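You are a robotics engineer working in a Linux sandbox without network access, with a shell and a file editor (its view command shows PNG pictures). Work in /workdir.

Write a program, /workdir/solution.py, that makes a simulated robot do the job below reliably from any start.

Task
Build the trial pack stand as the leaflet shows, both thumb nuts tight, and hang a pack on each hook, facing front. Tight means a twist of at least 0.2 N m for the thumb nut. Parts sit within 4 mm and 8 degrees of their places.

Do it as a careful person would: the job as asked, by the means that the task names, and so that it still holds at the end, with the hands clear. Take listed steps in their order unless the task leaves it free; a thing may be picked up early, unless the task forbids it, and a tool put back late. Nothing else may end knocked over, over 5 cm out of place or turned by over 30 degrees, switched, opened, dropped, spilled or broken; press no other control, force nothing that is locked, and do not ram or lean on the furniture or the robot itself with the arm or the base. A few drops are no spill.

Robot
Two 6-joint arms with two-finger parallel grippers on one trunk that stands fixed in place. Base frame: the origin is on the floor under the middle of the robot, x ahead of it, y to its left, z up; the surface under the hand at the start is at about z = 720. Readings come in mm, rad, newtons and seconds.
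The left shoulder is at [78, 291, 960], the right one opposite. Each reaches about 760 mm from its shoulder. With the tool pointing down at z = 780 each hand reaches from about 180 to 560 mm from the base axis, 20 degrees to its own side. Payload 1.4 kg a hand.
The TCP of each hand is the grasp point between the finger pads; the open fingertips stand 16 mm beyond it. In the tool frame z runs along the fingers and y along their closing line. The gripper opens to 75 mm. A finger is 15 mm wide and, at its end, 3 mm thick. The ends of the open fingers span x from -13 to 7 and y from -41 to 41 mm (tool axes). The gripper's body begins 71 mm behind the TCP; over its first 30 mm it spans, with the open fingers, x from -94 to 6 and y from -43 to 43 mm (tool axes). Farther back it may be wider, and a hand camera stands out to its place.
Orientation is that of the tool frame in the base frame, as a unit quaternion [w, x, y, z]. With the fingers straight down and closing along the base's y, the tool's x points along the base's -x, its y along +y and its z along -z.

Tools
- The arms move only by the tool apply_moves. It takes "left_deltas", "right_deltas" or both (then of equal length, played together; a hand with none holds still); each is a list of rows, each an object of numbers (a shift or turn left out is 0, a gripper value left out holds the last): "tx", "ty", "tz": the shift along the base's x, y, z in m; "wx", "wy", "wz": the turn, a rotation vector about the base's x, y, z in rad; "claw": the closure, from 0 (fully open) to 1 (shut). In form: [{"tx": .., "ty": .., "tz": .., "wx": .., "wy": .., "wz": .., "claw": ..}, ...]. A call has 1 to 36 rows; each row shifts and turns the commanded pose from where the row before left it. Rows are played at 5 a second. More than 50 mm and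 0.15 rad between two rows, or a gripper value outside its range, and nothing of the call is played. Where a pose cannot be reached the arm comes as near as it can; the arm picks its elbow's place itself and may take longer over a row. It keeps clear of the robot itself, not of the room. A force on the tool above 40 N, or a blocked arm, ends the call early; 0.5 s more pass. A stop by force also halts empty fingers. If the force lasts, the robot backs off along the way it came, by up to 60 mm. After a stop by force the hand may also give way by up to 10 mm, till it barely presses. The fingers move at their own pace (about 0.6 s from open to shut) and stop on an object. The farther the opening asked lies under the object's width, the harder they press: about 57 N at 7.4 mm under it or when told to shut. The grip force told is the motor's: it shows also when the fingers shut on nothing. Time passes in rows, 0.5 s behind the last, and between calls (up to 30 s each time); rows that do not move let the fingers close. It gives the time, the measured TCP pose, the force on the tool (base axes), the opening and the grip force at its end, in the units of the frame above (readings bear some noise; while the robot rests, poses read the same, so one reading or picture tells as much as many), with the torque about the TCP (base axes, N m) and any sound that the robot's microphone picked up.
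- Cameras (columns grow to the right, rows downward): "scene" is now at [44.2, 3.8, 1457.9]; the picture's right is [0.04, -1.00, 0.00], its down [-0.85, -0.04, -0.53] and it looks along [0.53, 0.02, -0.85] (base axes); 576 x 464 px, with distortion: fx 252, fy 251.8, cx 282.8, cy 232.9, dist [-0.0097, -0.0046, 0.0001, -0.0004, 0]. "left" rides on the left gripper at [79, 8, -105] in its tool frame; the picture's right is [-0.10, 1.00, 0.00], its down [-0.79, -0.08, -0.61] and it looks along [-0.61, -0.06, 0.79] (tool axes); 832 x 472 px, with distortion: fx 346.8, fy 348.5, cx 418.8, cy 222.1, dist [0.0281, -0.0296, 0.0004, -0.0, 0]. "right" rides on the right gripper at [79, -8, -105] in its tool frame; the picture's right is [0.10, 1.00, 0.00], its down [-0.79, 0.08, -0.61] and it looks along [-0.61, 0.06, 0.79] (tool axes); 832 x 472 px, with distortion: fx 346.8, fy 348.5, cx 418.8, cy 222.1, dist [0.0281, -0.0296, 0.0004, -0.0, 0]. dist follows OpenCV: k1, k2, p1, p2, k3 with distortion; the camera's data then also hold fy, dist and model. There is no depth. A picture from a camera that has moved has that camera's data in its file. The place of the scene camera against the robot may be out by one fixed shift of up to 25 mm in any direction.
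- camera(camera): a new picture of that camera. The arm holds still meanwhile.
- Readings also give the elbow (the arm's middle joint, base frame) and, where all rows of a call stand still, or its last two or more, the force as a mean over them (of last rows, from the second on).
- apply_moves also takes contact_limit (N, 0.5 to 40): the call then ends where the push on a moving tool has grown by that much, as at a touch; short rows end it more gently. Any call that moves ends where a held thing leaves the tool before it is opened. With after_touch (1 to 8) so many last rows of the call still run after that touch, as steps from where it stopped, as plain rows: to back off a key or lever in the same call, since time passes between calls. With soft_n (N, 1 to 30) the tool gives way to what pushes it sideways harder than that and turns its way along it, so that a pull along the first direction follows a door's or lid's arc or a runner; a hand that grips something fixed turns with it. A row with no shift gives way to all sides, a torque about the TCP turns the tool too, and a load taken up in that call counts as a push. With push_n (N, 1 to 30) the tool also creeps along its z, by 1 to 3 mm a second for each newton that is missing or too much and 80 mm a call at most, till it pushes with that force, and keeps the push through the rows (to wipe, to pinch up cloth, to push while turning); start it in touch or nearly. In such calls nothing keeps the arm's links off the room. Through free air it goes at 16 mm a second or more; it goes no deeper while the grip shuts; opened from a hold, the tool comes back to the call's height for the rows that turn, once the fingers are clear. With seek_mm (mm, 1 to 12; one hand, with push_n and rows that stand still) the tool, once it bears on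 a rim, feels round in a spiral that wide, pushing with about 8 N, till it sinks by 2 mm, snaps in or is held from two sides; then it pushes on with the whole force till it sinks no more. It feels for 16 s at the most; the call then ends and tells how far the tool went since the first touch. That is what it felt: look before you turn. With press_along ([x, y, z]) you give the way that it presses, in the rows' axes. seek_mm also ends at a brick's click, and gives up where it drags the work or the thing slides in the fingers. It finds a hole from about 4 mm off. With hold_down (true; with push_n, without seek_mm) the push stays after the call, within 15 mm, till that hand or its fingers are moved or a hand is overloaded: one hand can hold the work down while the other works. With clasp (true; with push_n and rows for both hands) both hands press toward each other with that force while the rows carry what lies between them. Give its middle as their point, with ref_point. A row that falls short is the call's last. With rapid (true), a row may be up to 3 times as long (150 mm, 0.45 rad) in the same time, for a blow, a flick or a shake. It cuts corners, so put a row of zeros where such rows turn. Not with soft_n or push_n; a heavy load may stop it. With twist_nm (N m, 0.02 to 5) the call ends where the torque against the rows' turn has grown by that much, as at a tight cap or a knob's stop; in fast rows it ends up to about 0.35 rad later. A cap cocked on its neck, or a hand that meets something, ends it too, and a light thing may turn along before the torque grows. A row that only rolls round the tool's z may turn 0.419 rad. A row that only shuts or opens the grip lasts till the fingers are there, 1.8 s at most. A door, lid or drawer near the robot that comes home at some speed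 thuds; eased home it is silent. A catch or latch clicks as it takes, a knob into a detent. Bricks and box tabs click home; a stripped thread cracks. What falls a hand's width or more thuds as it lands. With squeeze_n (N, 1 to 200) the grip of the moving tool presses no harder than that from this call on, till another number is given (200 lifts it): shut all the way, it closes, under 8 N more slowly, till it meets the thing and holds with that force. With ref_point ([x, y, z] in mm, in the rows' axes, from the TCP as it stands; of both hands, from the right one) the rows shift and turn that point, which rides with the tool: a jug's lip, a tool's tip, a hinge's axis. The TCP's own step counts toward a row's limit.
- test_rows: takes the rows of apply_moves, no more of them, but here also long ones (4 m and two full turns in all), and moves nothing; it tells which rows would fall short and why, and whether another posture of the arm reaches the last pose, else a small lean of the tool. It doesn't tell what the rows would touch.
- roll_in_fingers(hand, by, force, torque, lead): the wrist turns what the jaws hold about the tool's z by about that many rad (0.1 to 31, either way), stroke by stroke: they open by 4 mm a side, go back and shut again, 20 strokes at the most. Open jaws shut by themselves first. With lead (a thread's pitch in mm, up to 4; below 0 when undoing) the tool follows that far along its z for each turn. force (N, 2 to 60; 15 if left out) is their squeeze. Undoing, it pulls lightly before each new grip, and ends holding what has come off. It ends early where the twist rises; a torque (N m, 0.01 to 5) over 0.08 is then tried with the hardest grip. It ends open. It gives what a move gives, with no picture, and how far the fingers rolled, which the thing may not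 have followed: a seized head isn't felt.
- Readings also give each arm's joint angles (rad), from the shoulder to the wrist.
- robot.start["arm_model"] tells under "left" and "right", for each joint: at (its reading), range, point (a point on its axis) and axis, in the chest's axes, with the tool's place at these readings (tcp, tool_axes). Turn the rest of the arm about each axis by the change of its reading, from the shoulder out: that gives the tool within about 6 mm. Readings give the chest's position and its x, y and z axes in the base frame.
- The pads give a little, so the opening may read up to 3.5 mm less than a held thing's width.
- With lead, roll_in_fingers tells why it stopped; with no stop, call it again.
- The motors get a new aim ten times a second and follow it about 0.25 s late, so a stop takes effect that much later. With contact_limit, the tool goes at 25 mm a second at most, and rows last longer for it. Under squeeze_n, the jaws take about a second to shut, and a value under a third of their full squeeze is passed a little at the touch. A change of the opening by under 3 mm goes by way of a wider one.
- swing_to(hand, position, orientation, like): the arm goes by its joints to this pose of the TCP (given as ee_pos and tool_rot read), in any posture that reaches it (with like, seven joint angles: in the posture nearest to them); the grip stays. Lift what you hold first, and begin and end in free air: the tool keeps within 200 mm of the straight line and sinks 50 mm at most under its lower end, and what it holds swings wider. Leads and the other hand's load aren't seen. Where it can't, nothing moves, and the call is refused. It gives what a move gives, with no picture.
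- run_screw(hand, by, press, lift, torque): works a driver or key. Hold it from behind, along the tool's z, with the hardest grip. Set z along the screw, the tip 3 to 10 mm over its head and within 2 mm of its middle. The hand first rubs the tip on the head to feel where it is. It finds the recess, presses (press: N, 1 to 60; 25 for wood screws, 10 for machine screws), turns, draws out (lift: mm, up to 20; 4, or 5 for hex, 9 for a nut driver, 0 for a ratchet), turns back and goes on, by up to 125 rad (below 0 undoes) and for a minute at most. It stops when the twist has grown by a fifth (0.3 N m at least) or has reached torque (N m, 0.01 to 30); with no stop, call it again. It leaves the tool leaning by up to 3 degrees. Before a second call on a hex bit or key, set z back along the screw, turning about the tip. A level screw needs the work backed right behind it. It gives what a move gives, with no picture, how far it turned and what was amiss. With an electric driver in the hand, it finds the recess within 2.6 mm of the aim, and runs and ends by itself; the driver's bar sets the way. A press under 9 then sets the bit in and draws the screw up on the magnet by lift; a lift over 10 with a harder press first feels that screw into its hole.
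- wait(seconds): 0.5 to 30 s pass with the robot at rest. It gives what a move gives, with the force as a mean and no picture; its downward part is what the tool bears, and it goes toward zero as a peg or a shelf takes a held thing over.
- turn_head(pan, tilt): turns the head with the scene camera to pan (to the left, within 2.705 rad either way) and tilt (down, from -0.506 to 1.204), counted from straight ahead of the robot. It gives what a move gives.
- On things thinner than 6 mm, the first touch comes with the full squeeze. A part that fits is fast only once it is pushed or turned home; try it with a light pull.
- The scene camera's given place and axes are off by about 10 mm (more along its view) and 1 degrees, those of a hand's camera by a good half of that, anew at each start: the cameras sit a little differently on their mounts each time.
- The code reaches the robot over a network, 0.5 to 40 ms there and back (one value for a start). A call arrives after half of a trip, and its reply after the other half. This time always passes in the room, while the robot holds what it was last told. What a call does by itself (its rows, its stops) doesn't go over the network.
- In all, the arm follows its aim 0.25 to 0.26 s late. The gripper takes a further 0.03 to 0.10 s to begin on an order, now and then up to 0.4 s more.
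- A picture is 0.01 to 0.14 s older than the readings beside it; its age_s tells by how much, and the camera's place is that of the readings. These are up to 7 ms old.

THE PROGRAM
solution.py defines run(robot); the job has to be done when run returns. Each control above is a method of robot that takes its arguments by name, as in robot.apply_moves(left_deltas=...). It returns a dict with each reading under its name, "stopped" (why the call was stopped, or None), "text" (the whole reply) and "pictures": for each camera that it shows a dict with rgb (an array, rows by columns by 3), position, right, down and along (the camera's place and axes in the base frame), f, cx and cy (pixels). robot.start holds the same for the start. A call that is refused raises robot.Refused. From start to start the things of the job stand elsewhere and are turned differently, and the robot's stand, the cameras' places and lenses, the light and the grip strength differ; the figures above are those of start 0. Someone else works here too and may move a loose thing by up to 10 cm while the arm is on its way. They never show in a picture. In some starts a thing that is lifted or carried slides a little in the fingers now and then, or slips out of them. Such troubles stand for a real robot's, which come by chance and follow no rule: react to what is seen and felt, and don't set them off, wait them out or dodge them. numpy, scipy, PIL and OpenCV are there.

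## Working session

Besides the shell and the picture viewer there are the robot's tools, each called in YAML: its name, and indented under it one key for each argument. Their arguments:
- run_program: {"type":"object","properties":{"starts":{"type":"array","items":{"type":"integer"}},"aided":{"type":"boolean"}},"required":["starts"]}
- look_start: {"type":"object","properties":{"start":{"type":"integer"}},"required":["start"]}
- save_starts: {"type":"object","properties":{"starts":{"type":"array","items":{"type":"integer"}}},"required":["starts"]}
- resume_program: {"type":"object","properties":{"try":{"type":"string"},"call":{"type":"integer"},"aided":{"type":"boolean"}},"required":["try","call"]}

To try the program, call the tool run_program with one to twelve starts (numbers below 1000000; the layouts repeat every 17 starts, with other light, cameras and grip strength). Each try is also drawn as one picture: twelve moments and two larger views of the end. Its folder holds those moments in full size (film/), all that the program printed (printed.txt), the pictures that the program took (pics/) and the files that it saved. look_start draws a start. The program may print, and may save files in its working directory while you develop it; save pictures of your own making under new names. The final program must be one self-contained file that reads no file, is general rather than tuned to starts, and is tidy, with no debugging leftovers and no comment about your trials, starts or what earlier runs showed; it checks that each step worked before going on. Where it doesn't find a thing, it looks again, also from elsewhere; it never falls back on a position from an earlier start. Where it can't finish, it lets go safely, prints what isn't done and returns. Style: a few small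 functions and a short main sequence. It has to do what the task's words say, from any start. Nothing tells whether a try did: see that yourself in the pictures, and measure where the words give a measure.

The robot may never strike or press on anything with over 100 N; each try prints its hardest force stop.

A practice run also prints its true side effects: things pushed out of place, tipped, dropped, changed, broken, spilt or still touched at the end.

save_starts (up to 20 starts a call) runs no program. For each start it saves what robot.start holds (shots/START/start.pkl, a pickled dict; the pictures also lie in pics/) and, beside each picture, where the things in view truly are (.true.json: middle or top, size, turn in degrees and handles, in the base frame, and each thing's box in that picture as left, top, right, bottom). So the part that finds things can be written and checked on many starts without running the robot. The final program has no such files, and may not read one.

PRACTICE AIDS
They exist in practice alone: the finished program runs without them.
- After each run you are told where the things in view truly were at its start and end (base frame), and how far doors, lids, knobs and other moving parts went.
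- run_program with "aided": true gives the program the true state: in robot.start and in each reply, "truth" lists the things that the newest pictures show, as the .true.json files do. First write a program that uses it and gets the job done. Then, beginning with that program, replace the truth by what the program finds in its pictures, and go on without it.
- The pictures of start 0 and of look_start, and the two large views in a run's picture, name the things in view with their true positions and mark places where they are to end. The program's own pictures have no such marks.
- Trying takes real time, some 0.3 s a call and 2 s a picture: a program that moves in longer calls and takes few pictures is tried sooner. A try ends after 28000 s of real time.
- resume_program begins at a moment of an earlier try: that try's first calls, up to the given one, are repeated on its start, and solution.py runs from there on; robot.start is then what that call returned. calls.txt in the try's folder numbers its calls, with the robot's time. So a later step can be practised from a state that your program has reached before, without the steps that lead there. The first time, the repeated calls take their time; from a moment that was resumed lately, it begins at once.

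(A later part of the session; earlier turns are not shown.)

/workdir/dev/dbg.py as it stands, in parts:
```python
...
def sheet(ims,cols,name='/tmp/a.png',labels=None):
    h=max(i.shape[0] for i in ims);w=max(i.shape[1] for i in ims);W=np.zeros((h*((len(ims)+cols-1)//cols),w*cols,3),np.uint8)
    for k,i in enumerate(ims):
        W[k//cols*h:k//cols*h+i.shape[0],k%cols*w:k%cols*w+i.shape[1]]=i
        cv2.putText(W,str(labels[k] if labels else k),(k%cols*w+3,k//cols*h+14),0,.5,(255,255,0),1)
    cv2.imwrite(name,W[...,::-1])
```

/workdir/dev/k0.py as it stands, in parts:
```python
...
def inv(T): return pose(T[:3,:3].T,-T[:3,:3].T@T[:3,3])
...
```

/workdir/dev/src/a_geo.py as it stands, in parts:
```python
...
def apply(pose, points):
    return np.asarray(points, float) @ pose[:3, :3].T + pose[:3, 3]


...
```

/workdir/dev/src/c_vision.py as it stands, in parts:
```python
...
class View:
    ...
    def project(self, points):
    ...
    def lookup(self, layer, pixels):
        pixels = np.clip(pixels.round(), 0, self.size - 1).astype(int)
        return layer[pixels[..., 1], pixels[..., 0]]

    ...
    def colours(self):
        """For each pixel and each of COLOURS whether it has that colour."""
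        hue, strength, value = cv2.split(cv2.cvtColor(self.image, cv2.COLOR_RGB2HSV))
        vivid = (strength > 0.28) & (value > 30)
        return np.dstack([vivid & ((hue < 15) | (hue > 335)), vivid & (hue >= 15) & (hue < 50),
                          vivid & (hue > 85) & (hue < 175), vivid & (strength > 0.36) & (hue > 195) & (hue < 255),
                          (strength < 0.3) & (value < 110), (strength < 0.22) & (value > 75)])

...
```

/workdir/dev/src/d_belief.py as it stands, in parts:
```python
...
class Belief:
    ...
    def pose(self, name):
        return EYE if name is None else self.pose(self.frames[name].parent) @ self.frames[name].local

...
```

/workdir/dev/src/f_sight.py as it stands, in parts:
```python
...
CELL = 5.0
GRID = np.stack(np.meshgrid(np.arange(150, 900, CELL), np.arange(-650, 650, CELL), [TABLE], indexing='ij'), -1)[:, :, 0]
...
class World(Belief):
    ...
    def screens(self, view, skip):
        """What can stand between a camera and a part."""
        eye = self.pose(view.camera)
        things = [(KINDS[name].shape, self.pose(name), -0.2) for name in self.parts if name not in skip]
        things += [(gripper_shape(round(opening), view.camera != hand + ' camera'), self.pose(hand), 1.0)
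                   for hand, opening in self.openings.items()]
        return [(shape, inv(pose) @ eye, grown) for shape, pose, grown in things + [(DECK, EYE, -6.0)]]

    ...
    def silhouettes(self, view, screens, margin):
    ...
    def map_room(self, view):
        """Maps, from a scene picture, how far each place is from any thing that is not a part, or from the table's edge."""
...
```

```bash
cd /workdir; cat dev/src/c_vision.py dev/src/d_belief.py
```

```text
# ---------------------------------------------------------------- pictures

class View:
    """A picture with its lens. Points are given in the camera's frame."""

    def __init__(self, picture, camera):
        self.camera = camera
        self.focal = np.array([picture['f'], picture.get('fy', picture['f'])])
        self.centre = np.array([picture['cx'], picture['cy']])
        self.lens = np.array(picture.get('dist', np.zeros(5)), float)
        left, _, right = np.linalg.svd(np.c_[picture['right'], picture['down'], picture['along']])
        self.told = shift(*picture['position'])
        self.told[:3, :3] = left @ right
        image = cv2.GaussianBlur(picture['rgb'].astype(np.float32), (0, 0), 0.7)
        self.size = np.array(image.shape[1::-1])
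        pixels = image[::4, ::4].reshape(-1, 3)
        greys = pixels[pixels.min(1) > 0.7 * pixels.max(1)]
        bright = greys[np.argsort(greys.sum(1))[int(0.8 * len(greys)):int(0.97 * len(greys))]]
        self.image = image * (200 / np.median(bright, 0))

    def project(self, points):
        flat = points[..., :2] / np.maximum(points[..., 2:], 1)
        x, y = flat[..., 0], flat[..., 1]
        square_radius = np.minimum(x * x + y * y, 2.2)
        k1, k2, p1, p2 = self.lens[:4]
        scale = 1 + square_radius * (k1 + k2 * square_radius) + 2 * p1 * y + 2 * p2 * x
        bent = np.stack([x * scale + p2 * square_radius, y * scale + p1 * square_radius], -1)
        return bent * self.focal + self.centre

    def inside(self, points):
        pixels = self.project(points)
        return (points[..., 2] > 20) & (pixels > 4).all(-1) & (pixels < self.size - 5).all(-1)

    def across(self, points, along):
        """The pixels of edge points and the directions across their edges."""
        pixels = self.project(points)
        return pixels, unit(self.project(points + 0.1 * along) - pixels)[..., ::-1] * [-1, 1]

    def lookup(self, layer, pixels):
        pixels = np.clip(pixels.round(), 0, self.size - 1).astype(int)
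        return layer[pixels[..., 1], pixels[..., 0]]

    @lru_cache(2)
    def colours(self):
        """For each pixel and each of COLOURS whether it has that colour."""
        hue, strength, value = cv2.split(cv2.cvtColor(self.image, cv2.COLOR_RGB2HSV))
        vivid = (strength > 0.28) & (value > 30)
        return np.dstack([vivid & ((hue < 15) | (hue > 335)), vivid & (hue >= 15) & (hue < 50),
                          vivid & (hue > 85) & (hue < 175), vivid & (strength > 0.36) & (hue > 195) & (hue < 255),
                          (strength < 0.3) & (value < 110), (strength < 0.22) & (value > 75)])

    @lru_cache(4)
    def edges(self, blur):
        """Edge strength with twice the edge's direction as a complex number, smeared over some pixels."""
        dx, dy = (cv2.Sobel(self.image, cv2.CV_32F, *order) / 4 for order in ((1, 0), (0, 1)))
        tensor = ((dx + 1j * dy) ** 2).mean(2)
        tensor /= np.abs(tensor) + 14 ** 2
        parts = [cv2.GaussianBlur(part, (0, 0), blur) for part in (tensor.real, tensor.imag)]
        return (parts[0] + 1j * parts[1]) * max(1, 0.8 * blur)

    def nearest_edges(self, pixels, normals, reach):
        """For each pixel the offset along its normal to the likeliest edge, and that edge's strength."""
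        offsets = np.arange(-int(reach) - 2, int(reach) + 3)
        grid = (pixels[:, None, None] + offsets[:, None, None] * normals[:, None, None]
                + np.array([-2, -1, 0, 1, 2])[:, None] * (normals[:, ::-1] * [1, -1])[:, None, None])
        samples = cv2.remap(self.image, grid.reshape(len(pixels), -1, 2).astype(np.float32), None,
                            cv2.INTER_LINEAR, borderMode=cv2.BORDER_REPLICATE)
        profile = samples.reshape(grid.shape[:3] + (3,)).mean(2)
        slope = norm(profile[:, 2:] - profile[:, :-2], axis=2) / np.sqrt(3)
        middle = slope[:, 1:-1]
        strength = (middle > slope[:, :-2]) * (middle >= slope[:, 2:]) * middle ** 2 / (middle ** 2 + 8 ** 2)
        best = (strength * np.exp(-(offsets[2:-2] / reach) ** 2)).argmax(1)
        rows = np.arange(len(best))
        before, peak, after = slope[rows, best], slope[rows, best + 1], slope[rows, best + 2]
        fine = np.clip(0.5 * (before - after) / np.minimum(before - 2 * peak + after, -1e-6), -0.5, 0.5)
        return offsets[2:-2][best] + fine, strength[rows, best]

    def visible(self, shape, pose, screens):
        """The edge points and spots of a shape that are in the picture and not behind any screen."""
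        chosen = []
        for indices, points in zip(shape.facing(inv(pose)[:3, 3]), (shape.points, shape.spots)):
            points = apply(pose, points[indices])
            keep = self.inside(points)
            for other, back, grown in screens:
                keep[keep] = ~other.hides(back[:3, 3], apply(back, points[keep]), grown)
            chosen.append(indices[keep])
        return chosen


class Fit:
    """The pose of a shape in a camera's frame, drawn onto the picture's edges from a first guess."""

    def __init__(self, view, shape, expected, cov, chosen, pose, reaches):
        self.view, self.shape, self.chosen, self.pose = view, shape, chosen, pose
        prior = inv(cov)
        for reach in reaches:
            self.improve(prior, untwist(inv(expected) @ self.pose), reach)
        offset = untwist(inv(expected) @ self.pose)
        self.surprise = offset @ prior @ offset
        self.merit = self.score - 0.004 * self.surprise

    def rates(self):
        """Pixels, normals and how far each edge point moves along its normal with the pose."""
        local = self.shape.points[self.chosen]
        points = apply(self.pose, local)
        pixels, normals = self.view.across(points, self.shape.along[self.chosen] @ self.pose[:3, :3].T)
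        pull = normals * self.view.focal / points[:, 2:]
        pull = np.c_[pull, -(pull * points[:, :2]).sum(1) / points[:, 2]] @ self.pose[:3, :3]
        return pixels, normals, np.c_[pull, np.cross(local, pull)]

    def improve(self, prior, offset, reach):
        pixels, normals, rates = self.rates()
        wanted, strength = self.view.nearest_edges(pixels, normals, reach)
        alone = uncrowded(pixels, normals) if reach < 5 else np.ones(len(pixels))
        step = np.zeros(6)
        for width in np.maximum(0.6, 0.5 * reach * 0.75 ** np.arange(6)):
            miss = rates @ step - wanted
            weights = alone * strength / (1 + (miss / width) ** 2) ** 2 / max(1.3, 2 * width) ** 2
            self.information, self.slope = rates.T @ (rates * weights[:, None]), rates.T @ (weights * miss)
            change = -solve(self.information + prior, self.slope + prior @ (offset + step))
            step += change
        self.slope += self.information @ change
        self.pose = self.pose @ twist(step)
        self.score = np.average(strength * np.exp(-0.4 * (rates @ step - wanted) ** 2), weights=alone)


def uncrowded(pixels, normals):
    """Low weights for edges so close to a parallel one that the picture blurs them into one."""
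    apart = pixels[None] - pixels[:, None]
    across = np.abs((apart * normals[:, None]).sum(2))
    crowded = (across > 0.8) & (across < 3.5) & ((apart ** 2).sum(2) < 50) & (np.abs(normals @ normals.T) > 0.97)
    return np.where(crowded.any(1), 0.2, 1.0)


def best_fit(view, shape, expected, cov, screens):
    """The best of several fits begun within the uncertainty, or None if too little is in view."""
    chosen = view.visible(shape, expected, screens)[0]
    if len(chosen) < 14:
        return None
    fit = Fit(view, shape, expected, cov, chosen[::1 + len(chosen) // 120], expected, [2])
    rates = fit.rates()[2]
    doubt = np.sqrt(((rates @ cov) * rates).sum(1).mean())
    reaches = [reach for reach in (20, 12, 7, 4, 2.5) if reach < 2.5 * doubt + 4.1]
    starts = np.random.default_rng(0).multivariate_normal(np.zeros(6), cov, int(min(24, 2 * doubt)))
    for start in [np.zeros(6), *starts]:
        other = Fit(view, shape, expected, cov, fit.chosen, expected @ twist(start), reaches[-4:] if start.any() else reaches)
        fit = max(fit, other, key=lambda candidate: candidate.merit)
    chosen = view.visible(shape, fit.pose, screens)[0]
    return Fit(view, shape, expected, cov, chosen, fit.pose, [3, 2, 2]) if len(chosen) >= 14 else None


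def search_tile(view, back, shape, places, rest, screens):
    """Scores a shape resting at these places at every yaw; gives the best pose for each place."""
    centre = places.mean(0)
    blur = float(np.clip(round(3.5 * view.focal[0] / norm(apply(back, centre))), 1.5, 6))
    offsets = ((places - centre) @ back[:3, :3].T)[:, None]
    yaws = np.arange(0, 360, 5 if shape.radius > 70 else 10 if shape.radius > 25 else 360)
    scores = np.ones((len(yaws), len(places)))
    for yaw, score in zip(yaws, scores):
        pose = back @ shift(*centre) @ rz(yaw) @ rest
        edges, spots = shape.facing(inv(pose)[:3, 3], 90)
        if len(spots):
            pixels = view.project(apply(pose, shape.spots[spots]) + offsets)
            votes = view.lookup(view.colours(), pixels)[:, np.arange(len(spots)), shape.colours[spots]]
            score *= share(votes, view.lookup(screens, pixels))
            score *= score > 0.5
        if score.any():
            points = apply(pose, shape.points[edges])
            normals = view.across(points, shape.along[edges] @ pose[:3, :3].T)[1] @ [1, -1j]
            pixels = view.project(points + offsets[score > 0])
            votes = np.clip((view.lookup(view.edges(blur), pixels) * normals ** 2).real, -0.2, 0.7) / 0.7
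            score[score > 0] *= share(votes, view.lookup(screens, pixels))
    return [(column.max(), shift(*place) @ rz(yaws[column.argmax()]) @ rest)
            for place, column in zip(places, scores.T) if column.max() > 0.2]


def share(votes, unseen):
    """The mean vote of each row; what cannot be seen counts as a weak vote."""
    return np.where(unseen, 0.35, votes).mean(1)


# ---------------------------------------------------------------- what is known

class Frame:
    """A pose against a parent frame, with six entries in the filter."""
    gain = np.eye(6)

    def __init__(self, parent, local):
        self.parent, self.local = parent, local

    def correct(self, change):
        self.local = self.local @ twist(change)


class Belief:
    """A Kalman filter over a tree of frames."""

    def __init__(self):
        self.frames, self.slots, self.cov = {}, {}, np.zeros((0, 0))

    def add(self, name, frame, cov):
        if name not in self.slots:
            self.slots[name] = slice(len(self.cov), len(self.cov) + len(cov))
            self.cov = np.pad(self.cov, (0, len(cov)))
        slot, self.frames[name] = self.slots[name], frame
        self.cov[slot], self.cov[:, slot] = 0, 0
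        self.cov[slot, slot] = cov

    def pose(self, name):
        return EYE if name is None else self.pose(self.frames[name].parent) @ self.frames[name].local

    def put(self, name, parent, pose, cov, about=None):
        """Forgets a frame and sets it anew at a pose in the room; cov holds in the frame about."""
        self.add(name, Frame(parent, inv(self.pose(parent)) @ pose), np.zeros((6, 6)))
        self.loosen(name, cov, about)

    def loosen(self, name, cov, about=None):
        pose, slot = self.pose(name), self.slots[name]
        carry = adjoint(inv(pose) @ (shift(*pose[:3, 3]) if about is None else about))
        self.cov[slot, slot] += carry @ cov @ carry.T

    def fade(self, name, kept, cov):
        """Lets a frame that is a passing error drift back toward none."""
        frame, slot = self.frames[name], self.slots[name]
        frame.local = twist(kept * untwist(frame.local))
        self.cov[slot] *= kept
        self.cov[:, slot] *= kept
        self.cov[slot, slot] += (1 - kept ** 2) * cov

    def rates(self, name, seen_from):
        """How a frame moves against another one, in its own axes, with each entry of the filter."""
        rates, back = np.zeros((6, len(self.cov))), inv(self.pose(name))
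        for link, sign in ((name, 1), (seen_from, -1)):
            while link is not None:
                rates[:, self.slots[link]] += sign * adjoint(back @ self.pose(link)) @ self.frames[link].gain
                link = self.frames[link].parent
        return rates

    def relative(self, name, seen_from):
        rates = self.rates(name, seen_from)
        return inv(self.pose(seen_from)) @ self.pose(name), rates @ self.cov @ rates.T

    def absorb(self, name, camera, fit, noise):
        """Takes in a fit whose pose bears some noise beyond that of its edges."""
        damping = inv(np.eye(6) + fit.information @ noise)
        information, slope = damping @ fit.information, damping @ fit.slope
        total = np.zeros(len(self.cov))
        for _ in range(3):
            rates = self.rates(name, camera)
            miss = untwist(inv(self.pose(camera) @ fit.pose) @ self.pose(name)) - rates @ total
            gain = self.cov @ rates.T @ inv(np.eye(6) + information @ rates @ self.cov @ rates.T)
            change = -gain @ (slope + information @ miss) - total
            total += change
            for link, frame in self.frames.items():
                frame.correct(change[self.slots[link]])
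        self.cov = self.cov - gain @ information @ rates @ self.cov
        self.cov = (self.cov + self.cov.T) / 2


# ---------------------------------------------------------------- the arms' geometry

LINKS, ELBOW_BEND, WRIST_TO_TCP = np.array([264, 252.2, 74]), 0.2402, np.array([44, 0, 166.3])
LOWEST = np.array([-2.5, -1.53, 0.44, -1.535, -1.53, -2.059])
HIGHEST = np.array([2.5, 2.05, 3.05, 1.535, 1.53, 2.059])


def link_slopes(angles):
    return np.cumsum(angles[1:4]) - [0, ELBOW_BEND, 0]


def forward(hand, angles):
    """The tool's pose for the angles: base, shoulder, elbow, wrist pitch, wrist yaw and roll."""
    slopes = link_slopes(angles)
    wrist = shift(20 + LINKS @ np.sin(slopes), 0, LINKS @ np.cos(slopes))
    return (shift(60, 300 * SIDE[hand], 960) @ rz(angles[0] / DEG) @ wrist @ ry(slopes[2] / DEG)
            @ rx(angles[4] / DEG) @ rz(angles[5] / DEG) @ shift(*WRIST_TO_TCP))


def inverse(hand, poses):
    """The angles for one pose or a stack of them; beyond the reach the elbow comes out straight."""
    rot = poses[..., :3, :3]
    wrist = poses[..., :3, 3] - rot @ WRIST_TO_TCP - [60, 300 * SIDE[hand], 960]
    azimuth = np.arctan2(wrist[..., 1], wrist[..., 0])
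    cos, sin = np.cos(azimuth)[..., None], np.sin(azimuth)[..., None]
    outward, sideways = cos * rot[..., 0, :] + sin * rot[..., 1, :], cos * rot[..., 1, :] - sin * rot[..., 0, :]
    pitch = np.arctan2(outward[..., 2], rot[..., 2, 2]) % (2 * np.pi)
    radius = np.hypot(wrist[..., 0], wrist[..., 1]) - 20 - LINKS[2] * np.sin(pitch)
    height = wrist[..., 2] - LINKS[2] * np.cos(pitch)
    elbow = np.arccos(np.clip((radius ** 2 + height ** 2 - LINKS[:2] @ LINKS[:2]) / (2 * LINKS[:2].prod()), -1, 1))
    shoulder = np.arctan2(radius, height) - np.arctan2(LINKS[1] * np.sin(elbow), LINKS[0] + LINKS[1] * np.cos(elbow))
    return np.stack([azimuth, shoulder, elbow + ELBOW_BEND, pitch - shoulder - elbow - ELBOW_BEND,
                     -np.arcsin(np.clip(sideways[..., 2], -1, 1)), np.arctan2(sideways[..., 0], sideways[..., 1])], -1)


def leeway(angles):
    """How far, in rad, the nearest joint is from its limit."""
    return np.minimum(angles - LOWEST, HIGHEST - angles).min(-1)


class Joints(Frame):
    """An arm's tool frame: the read angles, their offsets and the sag of four joints under the arm's weight."""
    PRIOR = np.diag(np.array([1.5, 1.5, 1.5, 2, 2, 3.5, 0.15, 0.25, 0.5, 0.5]) * DEG) ** 2

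    def __init__(self, hand, angles):
        self.hand, self.parent, self.angles = hand, None, angles
        self.errors = np.array([0, 0, 0, 0, 0, 0, 0, 0.2, 0.3, 0.3]) * DEG
        self.correct(0)

    @staticmethod
    def levers(angles):
        """How each of the errors turns each joint."""
        slopes = link_slopes(angles)
        hand = 0.59 * np.sin(slopes[2]) * np.cos(angles[4])
        loads = np.array([[6.7, 4, 0.73], [0, 4, 0.73], [0, 0, 0.73]]) @ np.sin(slopes) + hand
        return np.c_[np.eye(6), np.diag([0, *(loads - [6, 3, 0]), 0.59 * np.cos(slopes[2]) * np.sin(angles[4]), 0])[:, 1:5]]

    def correct(self, change):
        self.errors = self.errors + change
        true = self.angles + self.levers(self.angles) @ self.errors
        self.local = forward(self.hand, true)
        back = inv(self.local)
        moves = [(back @ forward(self.hand, true + 1e-5 * axis))[(0, 1, 2, 2, 0, 1), (3, 3, 3, 1, 2, 0)] for axis in np.eye(6)]
        self.gain = np.transpose(moves) / 1e-5 @ self.levers(self.angles)

    def reading_for(self, poses):
        """The angles that are read when the tool truly is at these poses."""
        true = inverse(self.hand, poses)
        return true - (self.errors[:6] if true.ndim > 1 else self.levers(true) @ self.errors)
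```

```bash
cd /workdir; cat dev/src/e_parts.py dev/src/f_sight.py; cat dev/lib.py dev/dbg.py dev/t3.py
```

```text
# ---------------------------------------------------------------- the parts

class Grip:
    """The tool's pose on a part: the point gripped, the frame whose y the jaws close along, the tool's pitch
    in that frame and how far the tool is drawn back so that only the fingertips hold."""

    def __init__(self, point, frame, width, pitch, back=0.0, cost=0.0, fits=True):
        self.pose = shift(*point) @ frame @ ry(-pitch) @ DOWN @ shift(0, 0, -back)
        self.centre = shift(0, 0, back)
        self.width, self.opening, self.pitch, self.fits = width, min(75, round(width) + 20), pitch, fits
        self.cost = cost + back / 12


class Kind:
    """A kind of part: its model, the colour it is looked for by, how it can lie and how it can be gripped."""

    def __init__(self, shape, colour, rests, grips=(), twins=(EYE,)):
        self.shape, self.colour, self.grips, self.twins = shape, colour, list(grips), twins
        self.rests = [shift(0, 0, -apply(rest, shape.corners)[:, 2].min()) @ shift(*-apply(rest, shape.middle)[:2]) @ rest
                      for rest in rests]


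def post_grips():
    for yaw, pitch, back in product((0, 90, 180, 270), range(-60, 61, 10), (0, 15)):
        yield Grip((0, 0, 106), rz(yaw), 14, pitch, back, abs(pitch - 10) / 30)


def bar_grips():
    for yaw, along, pitch in product((0, 180), (-37, 0, 37), range(-30, 41, 10)):
        yield Grip(apply(rz(yaw), (along, 0, 13)), rz(yaw), 6, pitch, 7, abs(pitch) / 30 + abs(along - 37) / 60)


def nut_grips():
    for yaw, pitch in product(range(0, 360, 15), range(-30, 41, 10)):
        yield Grip((0, 0, 10), rz(yaw), 27, pitch, 9 + abs(pitch) / 12, abs(pitch) / 20, pitch == 0)


def hook_grips():
    for yaw, pitch in product((0, 180), range(-30, 41, 10)):
        yield Grip((0, 0, -3), rz(yaw), 12.6, pitch, 10 + abs(pitch) / 20, abs(pitch) / 30)
    for yaw, pitch in product((0, 180), (-60, -50, 50, 60)):
        yield Grip(apply(rz(yaw), (-np.sign(pitch) * 4, 0, -2)), rz(yaw), 12.6, pitch, 11, 2, False)


def pack_grips():
    for yaw, pitch, back in product((90, 270), range(-60, 61, 10), (0, 13)):
        yield Grip((0, 0, 47), rz(yaw), 48, pitch, back, abs(pitch - 30) / 40, yaw == 90 and pitch >= 20)


def base_grips():
    for x, yaw, pitch in product((-SOCKET_X, SOCKET_X), (0, 90, 180, 270), range(-30, 41, 10)):
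        yield Grip((x, SOCKET_Y, 22), rz(yaw), 21.2, pitch, 5, abs(pitch) / 40)


BASE = Kind(base_shape(), 'dark', [EYE], base_grips())
HOLDER = Kind(holder_shape(), 'orange', [EYE])
POST = Kind(post_shape(), None, [rx(90)], post_grips(), [rz(yaw) for yaw in (0, 90, 180, 270)])
BAR = Kind(bar_shape(), 'dark', [EYE], bar_grips(), [EYE, rz(180)])
NUT = Kind(nut_shape(), 'red', [EYE], nut_grips(), [rz(yaw) for yaw in range(0, 360, 15)])
HOOK = Kind(hook_shape(), None, [rx(7), ry(90) @ rz(7), ry(-90) @ rz(-7), ry(180) @ rx(-9)], hook_grips())
POSTS, NUTS, HOOKS = ['left post', 'right post'], ['first nut', 'second nut'], ['first hook', 'second hook', 'third hook']
PACKS = ['orange pack', 'green pack', 'blue pack']
KINDS = {'base': BASE, 'holder': HOLDER, 'bar': BAR, **dict.fromkeys(NUTS, NUT),
         **{name: Kind(pack_shape(name.split()[0]), name.split()[0], [EYE, rx(90), rx(-90)], pack_grips()) for name in PACKS},
         **dict.fromkeys(POSTS, POST), **dict.fromkeys(HOOKS, HOOK)}
IN_HOLDER = {**{name: shift(x, 60, 10) for name, x in zip(POSTS, (-40, 40))},
             **{name: shift(x, -5, 45) @ rx(1) for name, x in zip(HOOKS, (-52, 0, 52))}}
DECK = deck_shape()


# ---------------------------------------------------------------- seeing the table

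CELL = 5.0
GRID = np.stack(np.meshgrid(np.arange(150, 900, CELL), np.arange(-650, 650, CELL), [TABLE], indexing='ij'), -1)[:, :, 0]
SEEN = 0.45


class World(Belief):
    """The arms, the cameras and the parts as they are believed to be, and the room left between them."""

    def __init__(self):
        super().__init__()
        self.add('table', Frame(None, shift(0, 0, TABLE)), spread(0, 0, 1, 0, 0, 0))
        self.parts, self.openings = [], {}
        self.room = np.full(GRID.shape[:2], 100.0)

    def place(self, name, parent, pose, cov, about=None):
        self.put(name, parent, pose, cov, about)
        self.parts = [part for part in KINDS if part in self.parts or part == name]

    def forget(self, name):
        self.parts = [part for part in self.parts if part != name]

    def family(self, name):
        """A part and all that rides on it."""
        return [name] + [kin for part in self.parts if self.frames[part].parent == name for kin in self.family(part)]

    def screens(self, view, skip):
        """What can stand between a camera and a part."""
        eye = self.pose(view.camera)
        things = [(KINDS[name].shape, self.pose(name), -0.2) for name in self.parts if name not in skip]
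        things += [(gripper_shape(round(opening), view.camera != hand + ' camera'), self.pose(hand), 1.0)
                   for hand, opening in self.openings.items()]
        return [(shape, inv(pose) @ eye, grown) for shape, pose, grown in things + [(DECK, EYE, -6.0)]]

    def observe(self, view, name, least=SEEN):
        """Fits a part, or a hand's fingers, and takes the fit in if it is good. Gives its score, or None if unseen."""
        fingers = name in SIDE
        shape = fingers_shape(round(self.openings[name], 1)) if fingers else KINDS[name].shape
        expected, cov = self.relative(name, view.camera)
        sight = apply(expected, shape.middle * (not fingers))
        ray = expected[:3, :3].T @ sight
        noise = spread(*[0.1 + norm(sight) / 2500] * 3, 0.2, 0.2, 0.2)
        noise[:3, :3] += np.outer(ray, ray) / 300 ** 2
        fit = best_fit(view, shape, expected, cov + noise, [] if fingers else self.screens(view, [name]))
        if fit and fit.score >= least and fit.surprise < 30:
            self.absorb(name, view.camera, fit, noise)
        return fit and fit.score * (fit.surprise < 30)

    def observe_all(self, view):
        return {name: self.observe(view, name) for name in self.parts}

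    def silhouettes(self, view, screens, margin):
        mask = np.zeros(view.size[::-1], np.uint8)
        for shape, back, _ in screens:
            for solid in shape.hulls:
                points = apply(inv(back), solid)
                if (points[:, 2] > 20).sum() > 2:
                    outline = cv2.convexHull(view.project(points[points[:, 2] > 20]).round().astype(np.int32))
                    cv2.fillConvexPoly(mask, outline, 1)
        return cv2.dilate(mask, np.ones((2 * margin + 1,) * 2, np.uint8)) > 0

    def candidates(self, view, name, near=None, rests=None):
        """Poses at which the picture seems to show a part, best first."""
        kind, back = KINDS[name], inv(self.pose(view.camera))
        flat = [part for part in self.parts if part in ('base', 'holder') and kind.shape.radius < 100]
        screens = self.silhouettes(view, self.screens(view, self.family(name) + flat), 1)
        hints = view.colours()[..., COLOURS.index(kind.colour)] if kind.colour else np.abs(view.edges(1.5)) > 0.4
        hints = cv2.dilate((hints & ~screens).astype(np.uint8), np.ones((7, 7), np.uint8)) > 0
        places = GRID[self.table & (GRID[..., 0] < 720) & (GRID[..., 1] > -450)]
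        if near is not None:
            places = places[norm(places[:, :2] - near[:2], axis=1) < near[2]]
        for part in flat:
            on_it = (np.abs(apply(inv(self.pose(part)), places)[:, :2]) < KINDS[part].shape.high[:2]).all(1)
            places = places + np.outer(on_it, [0, 0, PLATE if part == 'base' else 10])
        found = []
        for rest in rests or kind.rests:
            middles = apply(back, places[:, None] + apply(rest, kind.shape.middle) * [[1], [1.8]])
            likely = places[(view.inside(middles) & view.lookup(hints, view.project(middles))).any(1)]
            tiles = (likely[:, :2] // 100) @ [1, 100]
            for tile in np.unique(tiles):
                found += search_tile(view, back, kind.shape, likely[tiles == tile], rest, screens)
        best = []
        for score, pose in sorted(found, key=lambda entry: -entry[0])[:400]:
            if all(norm(untwist(inv(other) @ pose) * [1, 1, 1, 40, 40, 40]) > 14 for _, other in best):
                best.append((score, pose))
        return best[:6]

    def map_room(self, view):
        """Maps, from a scene picture, how far each place is from any thing that is not a part, or from the table's edge."""
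        pixels = view.project(apply(inv(self.pose(view.camera)), GRID))
        busy = cv2.GaussianBlur(np.abs(view.edges(1.0)), (0, 0), 1) > 0.13
        plain = view.colours()[..., COLOURS.index('pale')] & ~busy
        own = self.silhouettes(view, self.screens(view, [])[:len(self.parts)], 7)
        free = cv2.morphologyEx(view.lookup(plain | own, pixels).astype(np.uint8), cv2.MORPH_OPEN, np.ones((7, 7), np.uint8))
        labels = cv2.connectedComponents(free, connectivity=4)[1]
        free = (labels == np.bincount(labels[(GRID[..., 0] < 600) & (free > 0)]).argmax()).astype(np.uint8)
        table = cv2.fillConvexPoly(np.zeros_like(free), cv2.convexHull(cv2.findNonZero(free)), 1)
        self.table = cv2.dilate(table, np.ones((11, 11), np.uint8)) > 0
        table[np.flatnonzero(free.any(1))[0] + 20:] = 1
        clutter = cv2.morphologyEx(table & (1 - free), cv2.MORPH_OPEN, np.ones((3, 3), np.uint8))
        distance = lambda mask: CELL * cv2.distanceTransform(np.pad(mask, 1), cv2.DIST_L2, 5)[1:-1, 1:-1]
        self.floor = distance(free)
        self.room = CELL * cv2.distanceTransform(1 - clutter, cv2.DIST_L2, 5) - distance(clutter)

    @staticmethod
    def on_map(layer, points):
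        cells = np.clip(((points[:, :2] - GRID[0, 0, :2]) / CELL).round().astype(int), 0, np.array(layer.shape) - 1)
        return layer[cells[:, 0], cells[:, 1]]


import glob as _g,os as _o
_d=_o.path.dirname(_o.path.abspath(__file__))
for _f in sorted(_g.glob(_d+'/src/*.py')): exec(compile(open(_f).read(),_f,'exec'))
exec(open(_d+'/dbg.py').read())
import pickle,time,json,glob,sys,os
np.set_printoptions(precision=1,suppress=True,linewidth=200)
TN={'stand base':['base'],'parts holder':['holder'],'crossbar':['bar'],'thumb nut':NUTS,'stand post':POSTS,'display hook':HOOKS,'vitamin d pack':PACKS[:1],'probiotic pack':PACKS[1:2],'melatonin pack':PACKS[2:]}
def truth_of(s):
    th={}
    for c in['scene','left','right']:
        for t in json.load(open(f'/workdir/shots/{s%17}/pics/000_{c}.true.json'))['things']: th[(t['name'],tuple(t['centre']))]=t
    out={}
    for k,t in sorted(th.items(),key=lambda e:-e[0][1][1]):
        for n in TN.get(t['name'],[]):
            if n not in out: out[n]=t;break
    if 'holder' not in out:
        T=true_pose('left post',out['left post'])@inv(IN_HOLDER['left post']);out['holder']=dict(centre=list(apply(T,HOLDER.shape.middle)),yaw=out['left post']['yaw'],tilt=0)
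    return out
def true_pose(n,t): return shift(*t['centre'])@rz(t['yaw'])@shift(*-KINDS[n].shape.middle-[0,0,1.5*(n=='base')])
def yaw_of(T): return np.degrees(np.arctan2(T[1,0],T[0,0]))
def overlay(w,view,names=None,scale=1,scores=None,gamma=.8,upright=True):
    im=(255*np.clip(view.image/235,0,1)**gamma).astype(np.uint8)
    if scale!=1: im=cv2.resize(im,None,fx=scale,fy=scale,interpolation=cv2.INTER_CUBIC)
    for n in (w.parts if names is None else names):
        sh=fingers_shape(round(w.openings[n],1)) if n in SIDE else KINDS[n].shape;C=inv(w.pose(view.camera))@w.pose(n)
        i=view.visible(sh,C,[] if n in SIDE else w.screens(view,[n]))[0];sc=(scores or {}).get(n,1)
        for p in (view.project(apply(C,sh.points[i]))+.5)*scale-.5: cv2.circle(im,(int(p[0]*16),int(p[1]*16)),10,(0,255,0) if sc and sc>=SEEN else (255,0,255),-1,cv2.LINE_AA,4)
    return np.ascontiguousarray(im[::-1,::-1]) if view.size[0]==832 and upright else im
def sheet(ims,cols,name='/tmp/a.png',labels=None):
    h=max(i.shape[0] for i in ims);w=max(i.shape[1] for i in ims);W=np.zeros((h*((len(ims)+cols-1)//cols),w*cols,3),np.uint8)
    for k,i in enumerate(ims):
        W[k//cols*h:k//cols*h+i.shape[0],k%cols*w:k%cols*w+i.shape[1]]=i
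        cv2.putText(W,str(labels[k] if labels else k),(k%cols*w+3,k//cols*h+14),0,.5,(255,255,0),1)
    cv2.imwrite(name,W[...,::-1])
from lib import *
ims=[];maps=[]
for s in map(int,sys.argv[1:]):
    L=pickle.load(open(glob.glob(f'../runs/00[89]_start{s}/log.pkl')[0],'rb'));tr=truth_of(s)
    w=World();v=View(L[1]['pic'],'scene');w.put('scene',None,v.told,spread(12,12,15,1,1,1));out=f'{s}: ';t0=time.time();w.map_room(v)
    for n in ['base','holder','bar']+NUTS+PACKS:
        c=w.candidates(v,n,rests=KINDS[n].rests[:1])
        if not c: out+=f'{n} NONE|';continue
        sc,T=c[0];w.place(n,'table',T,spread(4,4,.3,.2,.2,5 if KINDS[n].shape.radius<70 else 2.5));o=w.observe(v,n)
        T=w.pose(n);m=apply(T,KINDS[n].shape.middle);t=min([tr[k] for k in tr if KINDS[k] is KINDS[n]],key=lambda t:norm(t['centre']-m))
        far=[x for x,P in c if norm(P[:3,3]-c[0][1][:3,3])>30]
        out+=f"{n[:3]} {sc:.2f}/{far[0] if far else 0:.2f} f{o or 0:.2f} e{norm((m-t['centre'])[:2]):.0f},{0 if 'nut' in n else (yaw_of(T)-t['yaw']+180)%360-180:.0f}|"
        if n=='holder':
            for k,P in IN_HOLDER.items(): w.place(k,'holder',T@P,spread(1,1,.3,1,1,2))
    print(out,round(time.time()-t0,1));w.map_room(v)
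    ims.append(overlay(w,v)[70:350,60:500]);maps.append(np.dstack([(w.room<0)*255,np.clip(w.floor*4,0,255),w.room*0]).astype(np.uint8)[::-1,::-1])
sheet(ims,4);sheet(maps,6,'/tmp/b.png')
```

```bash
cd /workdir/dev; python - <<'E'
from lib import *
ims=[]
for s in [0,1,4,5,7,10,11,14]:
    L=pickle.load(open(glob.glob(f'../runs/00[89]_start{s}/log.pkl')[0],'rb'))
    ims.append(L[1]['pic']['rgb'][40:360,20:556])
sheet(ims,3)
E
```

```text
(no output)
```

View /tmp/a.png

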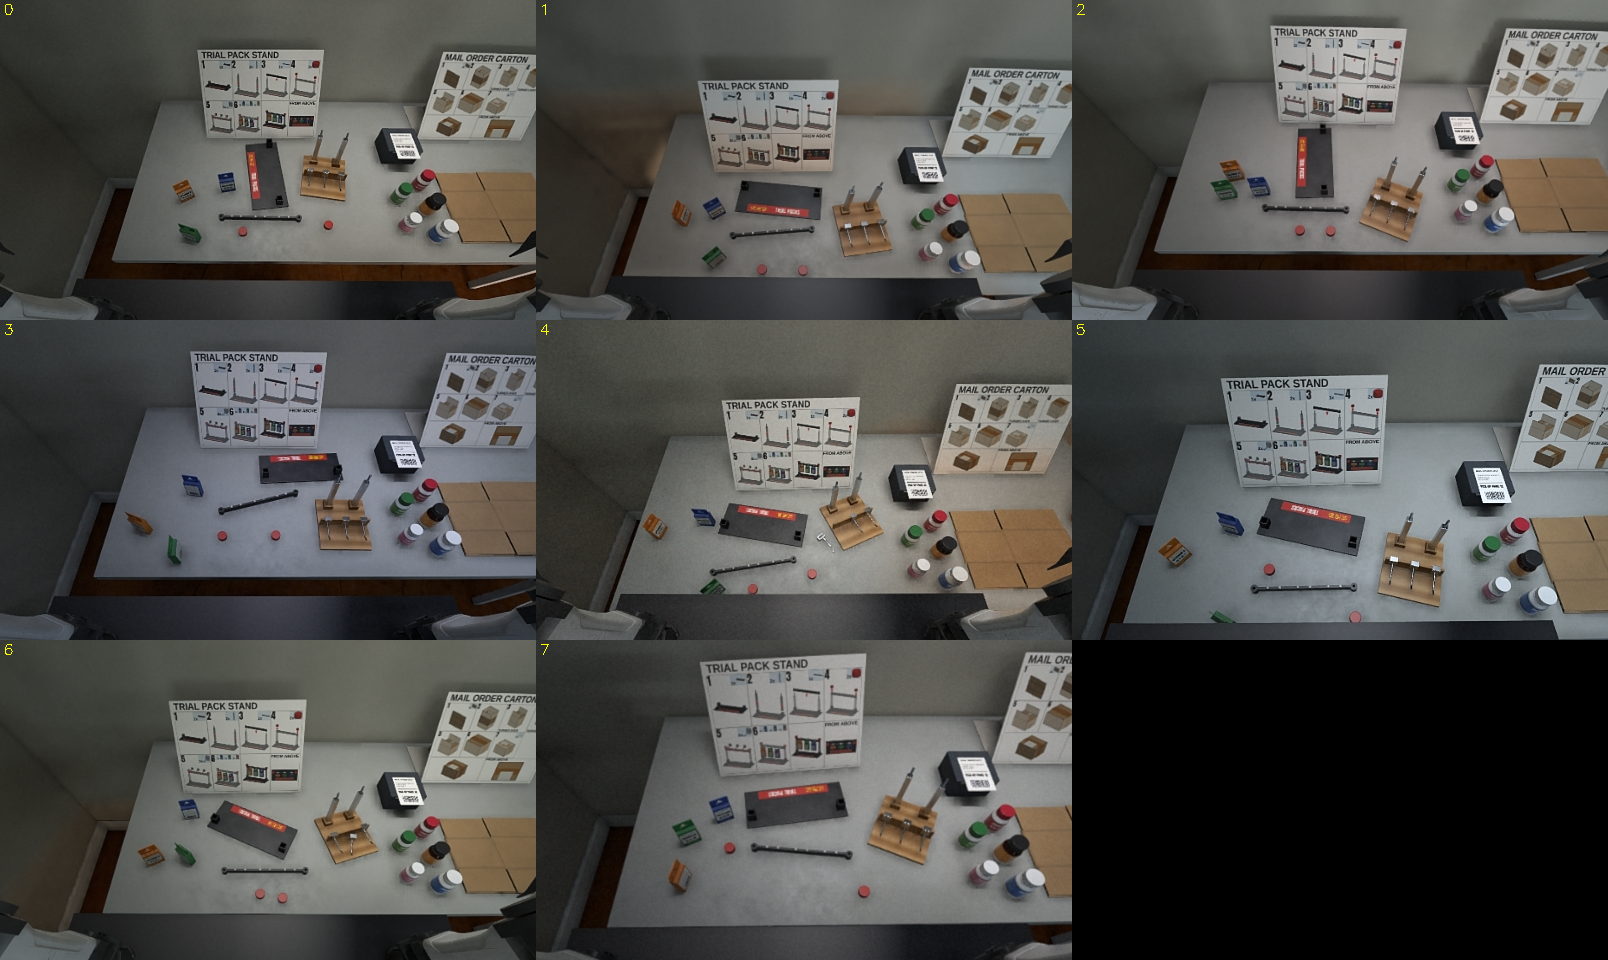

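```bash
cd /workdir/dev; python - <<'E'
import re
s=open('src/f_sight.py').read()
a=s.index('    def map_room');b=s.index('    @staticmethod\n    def on_map')
s=s[:a]+'''    def map_room(self, view):
        """Maps, from a scene picture, the table and how far each place on it is from things that are not parts."""
        pixels = view.project(apply(inv(self.pose(view.camera)), GRID))
        light = np.log(cv2.GaussianBlur(view.image.mean(2), (0, 0), 0.8) + 20)
        slope = np.hypot(*np.gradient(light))
        pale = view.colours()[..., COLOURS.index('pale')]
        plain = pale & (slope < max(0.022, 4 * np.median(slope[pale])))
        own = self.silhouettes(view, self.screens(view, [])[:len(self.parts)], 7)
        free = opened(view.lookup(plain | own, pixels), 5)
        labels = cv2.connectedComponents(free, connectivity=4)[1]
        free = (labels == np.bincount(labels[(norm(GRID[..., :2] - [380, 0], axis=2) < 300) & (free > 0)]).argmax()).astype(np.uint8)
        table = cv2.fillConvexPoly(np.zeros_like(free), cv2.convexHull(cv2.findNonZero(free)), 1)
        clutter = opened(depth_in(table) * (1 - free) > 25, 3)
        self.table = depth_in(1 - table) < 40
        self.floor = depth_in(free)
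        self.room = depth_in(1 - clutter) - depth_in(clutter)

'''+s[b:]
s=s.replace('''SEEN = 0.45

''','''SEEN = 0.45


def opened(mask, cells):
    return cv2.morphologyEx(mask.astype(np.uint8), cv2.MORPH_OPEN, np.ones((cells, cells), np.uint8))


def depth_in(mask):
    """For each cell of a map how far it lies inside a mask."""
    return CELL * np.minimum(100, cv2.distanceTransform(mask.astype(np.uint8), cv2.DIST_L2, 5))

''')
s=s.replace("self.room = np.full(GRID.shape[:2], 100.0)","self.room = self.floor = np.full(GRID.shape[:2], 100.0)\n        self.table = self.room > 0")
open('src/f_sight.py','w').write(s)
s=open('t3.py').read()
s=s.replace("w.map_room(v)\n    for","\n    for").replace("t0=time.time();\n","t0=time.time()\n")
s=s.replace("        if n=='holder':\n","        if n=='holder':\n            w.map_room(v)\n")
s=s.replace("np.clip(w.floor*4,0,255),w.room*0]","np.clip(w.floor*4,0,255),w.table*120]")
open('t3.py','w').write(s)
E
python t3.py $(seq 0 16)
```

```text
0: bas 0.55/0.30 f0.90 e17,-0|hol 0.61/0.00 f0.86 e19,-0|bar 0.58/0.42 f0.76 e15,-180|fir 0.83/0.72 f0.96 e16,0|sec 0.69/0.58 f0.92 e15,0|ora 0.57/0.42 f0.77 e15,-8|gre 0.44/0.32 f0.56 e14,-175|blu 0.62/0.00 f0.90 e16,179| 11.2
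1: bas 0.54/0.28 f0.88 e10,0|hol 0.60/0.00 f0.81 e14,-0|bar 0.48/0.40 f0.75 e9,-0|fir 0.49/0.46 f0.89 e9,0|sec 0.43/0.42 f0.91 e177,0|ora 0.50/0.36 f0.71 e6,-4|gre 0.62/0.32 f0.76 e6,-1|blu 0.61/0.00 f0.83 e8,177| 12.2
2: bas 0.62/0.35 f0.85 e17,-1|hol 0.64/0.00 f0.81 e21,0|bar 0.61/0.47 f0.76 e16,180|fir 0.72/0.71 f0.93 e15,0|sec 0.70/0.47 f0.93 e16,0|ora 0.64/0.30 f0.78 e15,-174|gre 0.54/0.34 f0.83 e15,-177|blu 0.58/0.00 f0.81 e16,3| 15.9
3: bas 0.65/0.39 f0.86 e12,-1|hol 0.62/0.00 f0.77 e17,-1|bar 0.44/0.37 f0.70 e14,-180|fir 0.72/0.69 f0.92 e14,0|sec 0.70/0.34 f0.94 e12,0|ora 0.67/0.51 f0.77 e10,-1|gre 0.58/0.00 f0.75 e12,-2|blu 0.59/0.00 f0.79 e9,2| 10.7
4: bas 0.51/0.40 f0.87 e33,0|hol 0.62/0.00 f0.84 e29,-1|bar 0.54/0.41 f0.73 e30,180|fir 0.74/0.72 f0.93 e30,0|sec 0.75/0.50 f0.91 e30,0|ora 0.61/0.40 f0.79 e28,-174|gre 0.53/0.33 f0.67 e28,-165|blu 0.61/0.00 f0.77 e28,-170| 13.8
5: bas 0.56/0.00 f0.80 e22,-1|hol 0.68/0.00 f0.82 e22,-0|bar 0.57/0.45 f0.78 e23,-1|fir 0.84/0.71 f0.95 e21,0|sec 0.72/0.40 f0.95 e21,0|ora 0.55/0.37 f0.63 e22,178|gre 0.50/0.30 f0.72 e19,2|blu 0.64/0.00 f0.80 e22,7| 11.5
6: bas 0.62/0.33 f0.87 e38,1|hol 0.63/0.00 f0.88 e38,-0|bar 0.55/0.43 f0.75 e35,0|fir 0.88/0.72 f0.95 e35,0|sec 0.74/0.42 f0.93 e33,0|ora 0.55/0.37 f0.76 e34,-1|gre 0.58/0.00 f0.79 e32,-180|blu 0.52/0.00 f0.75 e38,-180| 13.6
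7: bas 0.52/0.30 f0.86 e7,-0|hol 0.66/0.00 f0.78 e4,0|bar 0.49/0.40 f0.68 e4,-180|fir 0.78/0.51 f0.92 e5,0|sec 0.50/0.40 f0.84 e6,0|ora 0.61/0.43 f0.71 e11,-12|gre 0.42/0.31 f0.77 e7,177|blu 0.63/0.00 f0.79 e8,-178| 13.3
8: bas 0.57/0.31 f0.88 e4,1|hol 0.63/0.32 f0.84 e6,0|bar 0.53/0.40 f0.74 e6,180|fir 0.81/0.63 f0.93 e5,0|sec 0.58/0.39 f0.90 e4,0|ora 0.59/0.36 f0.72 e7,-179|gre 0.41/0.26 f0.50 e5,179|blu 0.53/0.00 f0.69 e6,178| 12.9
9: bas 0.60/0.33 f0.86 e13,-1|hol 0.65/0.00 f0.78 e21,-1|bar 0.43/0.39 f0.67 e11,-3|fir 0.80/0.79 f0.91 e11,0|sec 0.75/0.42 f0.93 e7,0|ora 0.58/0.34 f0.83 e9,176|gre 0.52/0.28 f0.62 e7,179|blu 0.56/0.00 f0.79 e4,-1| 12.6
10: bas 0.49/0.31 f0.77 e27,-0|hol 0.60/0.32 f0.76 e32,1|bar 0.50/0.40 f0.63 e27,179|fir 0.81/0.36 f0.94 e26,0|sec 0.34/0.34 f0.79 e158,0|ora 0.61/0.38 f0.80 e23,180|gre 0.31/0.00 f0.33 e624,168|blu 0.57/0.00 f0.76 e28,177| 14.0
11: bas 0.61/0.33 f0.86 e9,0|hol 0.65/0.00 f0.77 e10,0|bar 0.62/0.42 f0.72 e12,180|fir 0.84/0.66 f0.88 e10,0|sec 0.66/0.34 f0.90 e9,0|ora 0.60/0.35 f0.76 e9,-177|gre 0.47/0.33 f0.62 e10,176|blu 0.62/0.00 f0.82 e7,-2| 13.4
12: bas 0.64/0.34 f0.88 e34,-1|hol 0.64/0.00 f0.86 e39,-1|bar 0.53/0.43 f0.72 e33,179|fir 0.85/0.78 f0.91 e34,0|sec 0.79/0.35 f0.94 e29,0|ora 0.57/0.41 f0.73 e26,-3|gre 0.66/0.34 f0.81 e28,180|blu 0.48/0.00 f0.78 e29,-178| 16.2
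13: bas 0.61/0.30 f0.86 e18,-0|hol 0.60/0.00 f0.89 e18,0|bar 0.48/0.40 f0.67 e19,177|fir 0.85/0.78 f0.93 e17,0|sec 0.80/0.39 f0.91 e17,0|ora 0.66/0.43 f0.80 e21,-178|gre 0.42/0.33 f0.62 e19,178|blu 0.57/0.00 f0.77 e19,-175| 12.3
14: bas 0.57/0.31 f0.79 e20,-0|hol 0.69/0.00 f0.85 e16,1|bar 0.63/0.42 f0.72 e16,-180|fir 0.80/0.76 f0.94 e16,0|sec 0.78/0.35 f0.94 e16,0|ora 0.53/0.47 f0.61 e15,2|gre 0.59/0.34 f0.79 e17,176|blu 0.60/0.00 f0.87 e17,178| 12.6
15: bas 0.54/0.37 f0.90 e22,-0|hol 0.62/0.00 f0.88 e22,1|bar 0.46/0.40 f0.65 e24,179|fir 0.72/0.63 f0.94 e21,0|sec 0.64/0.52 f0.94 e23,0|ora 0.65/0.44 f0.72 e19,179|gre 0.41/0.30 f0.62 e19,180|blu 0.55/0.00 f0.88 e21,-175| 12.0
16: bas 0.53/0.31 f0.71 e15,1|hol 0.60/0.00 f0.81 e16,3|bar 0.47/0.40 f0.66 e12,0|fir 0.66/0.62 f0.90 e8,0|sec 0.64/0.37 f0.90 e11,0|ora 0.60/0.41 f0.61 e15,-8|gre 0.47/0.25 f0.43 e20,-176|blu 0.59/0.20 f0.79 e19,-173| 13.4
```

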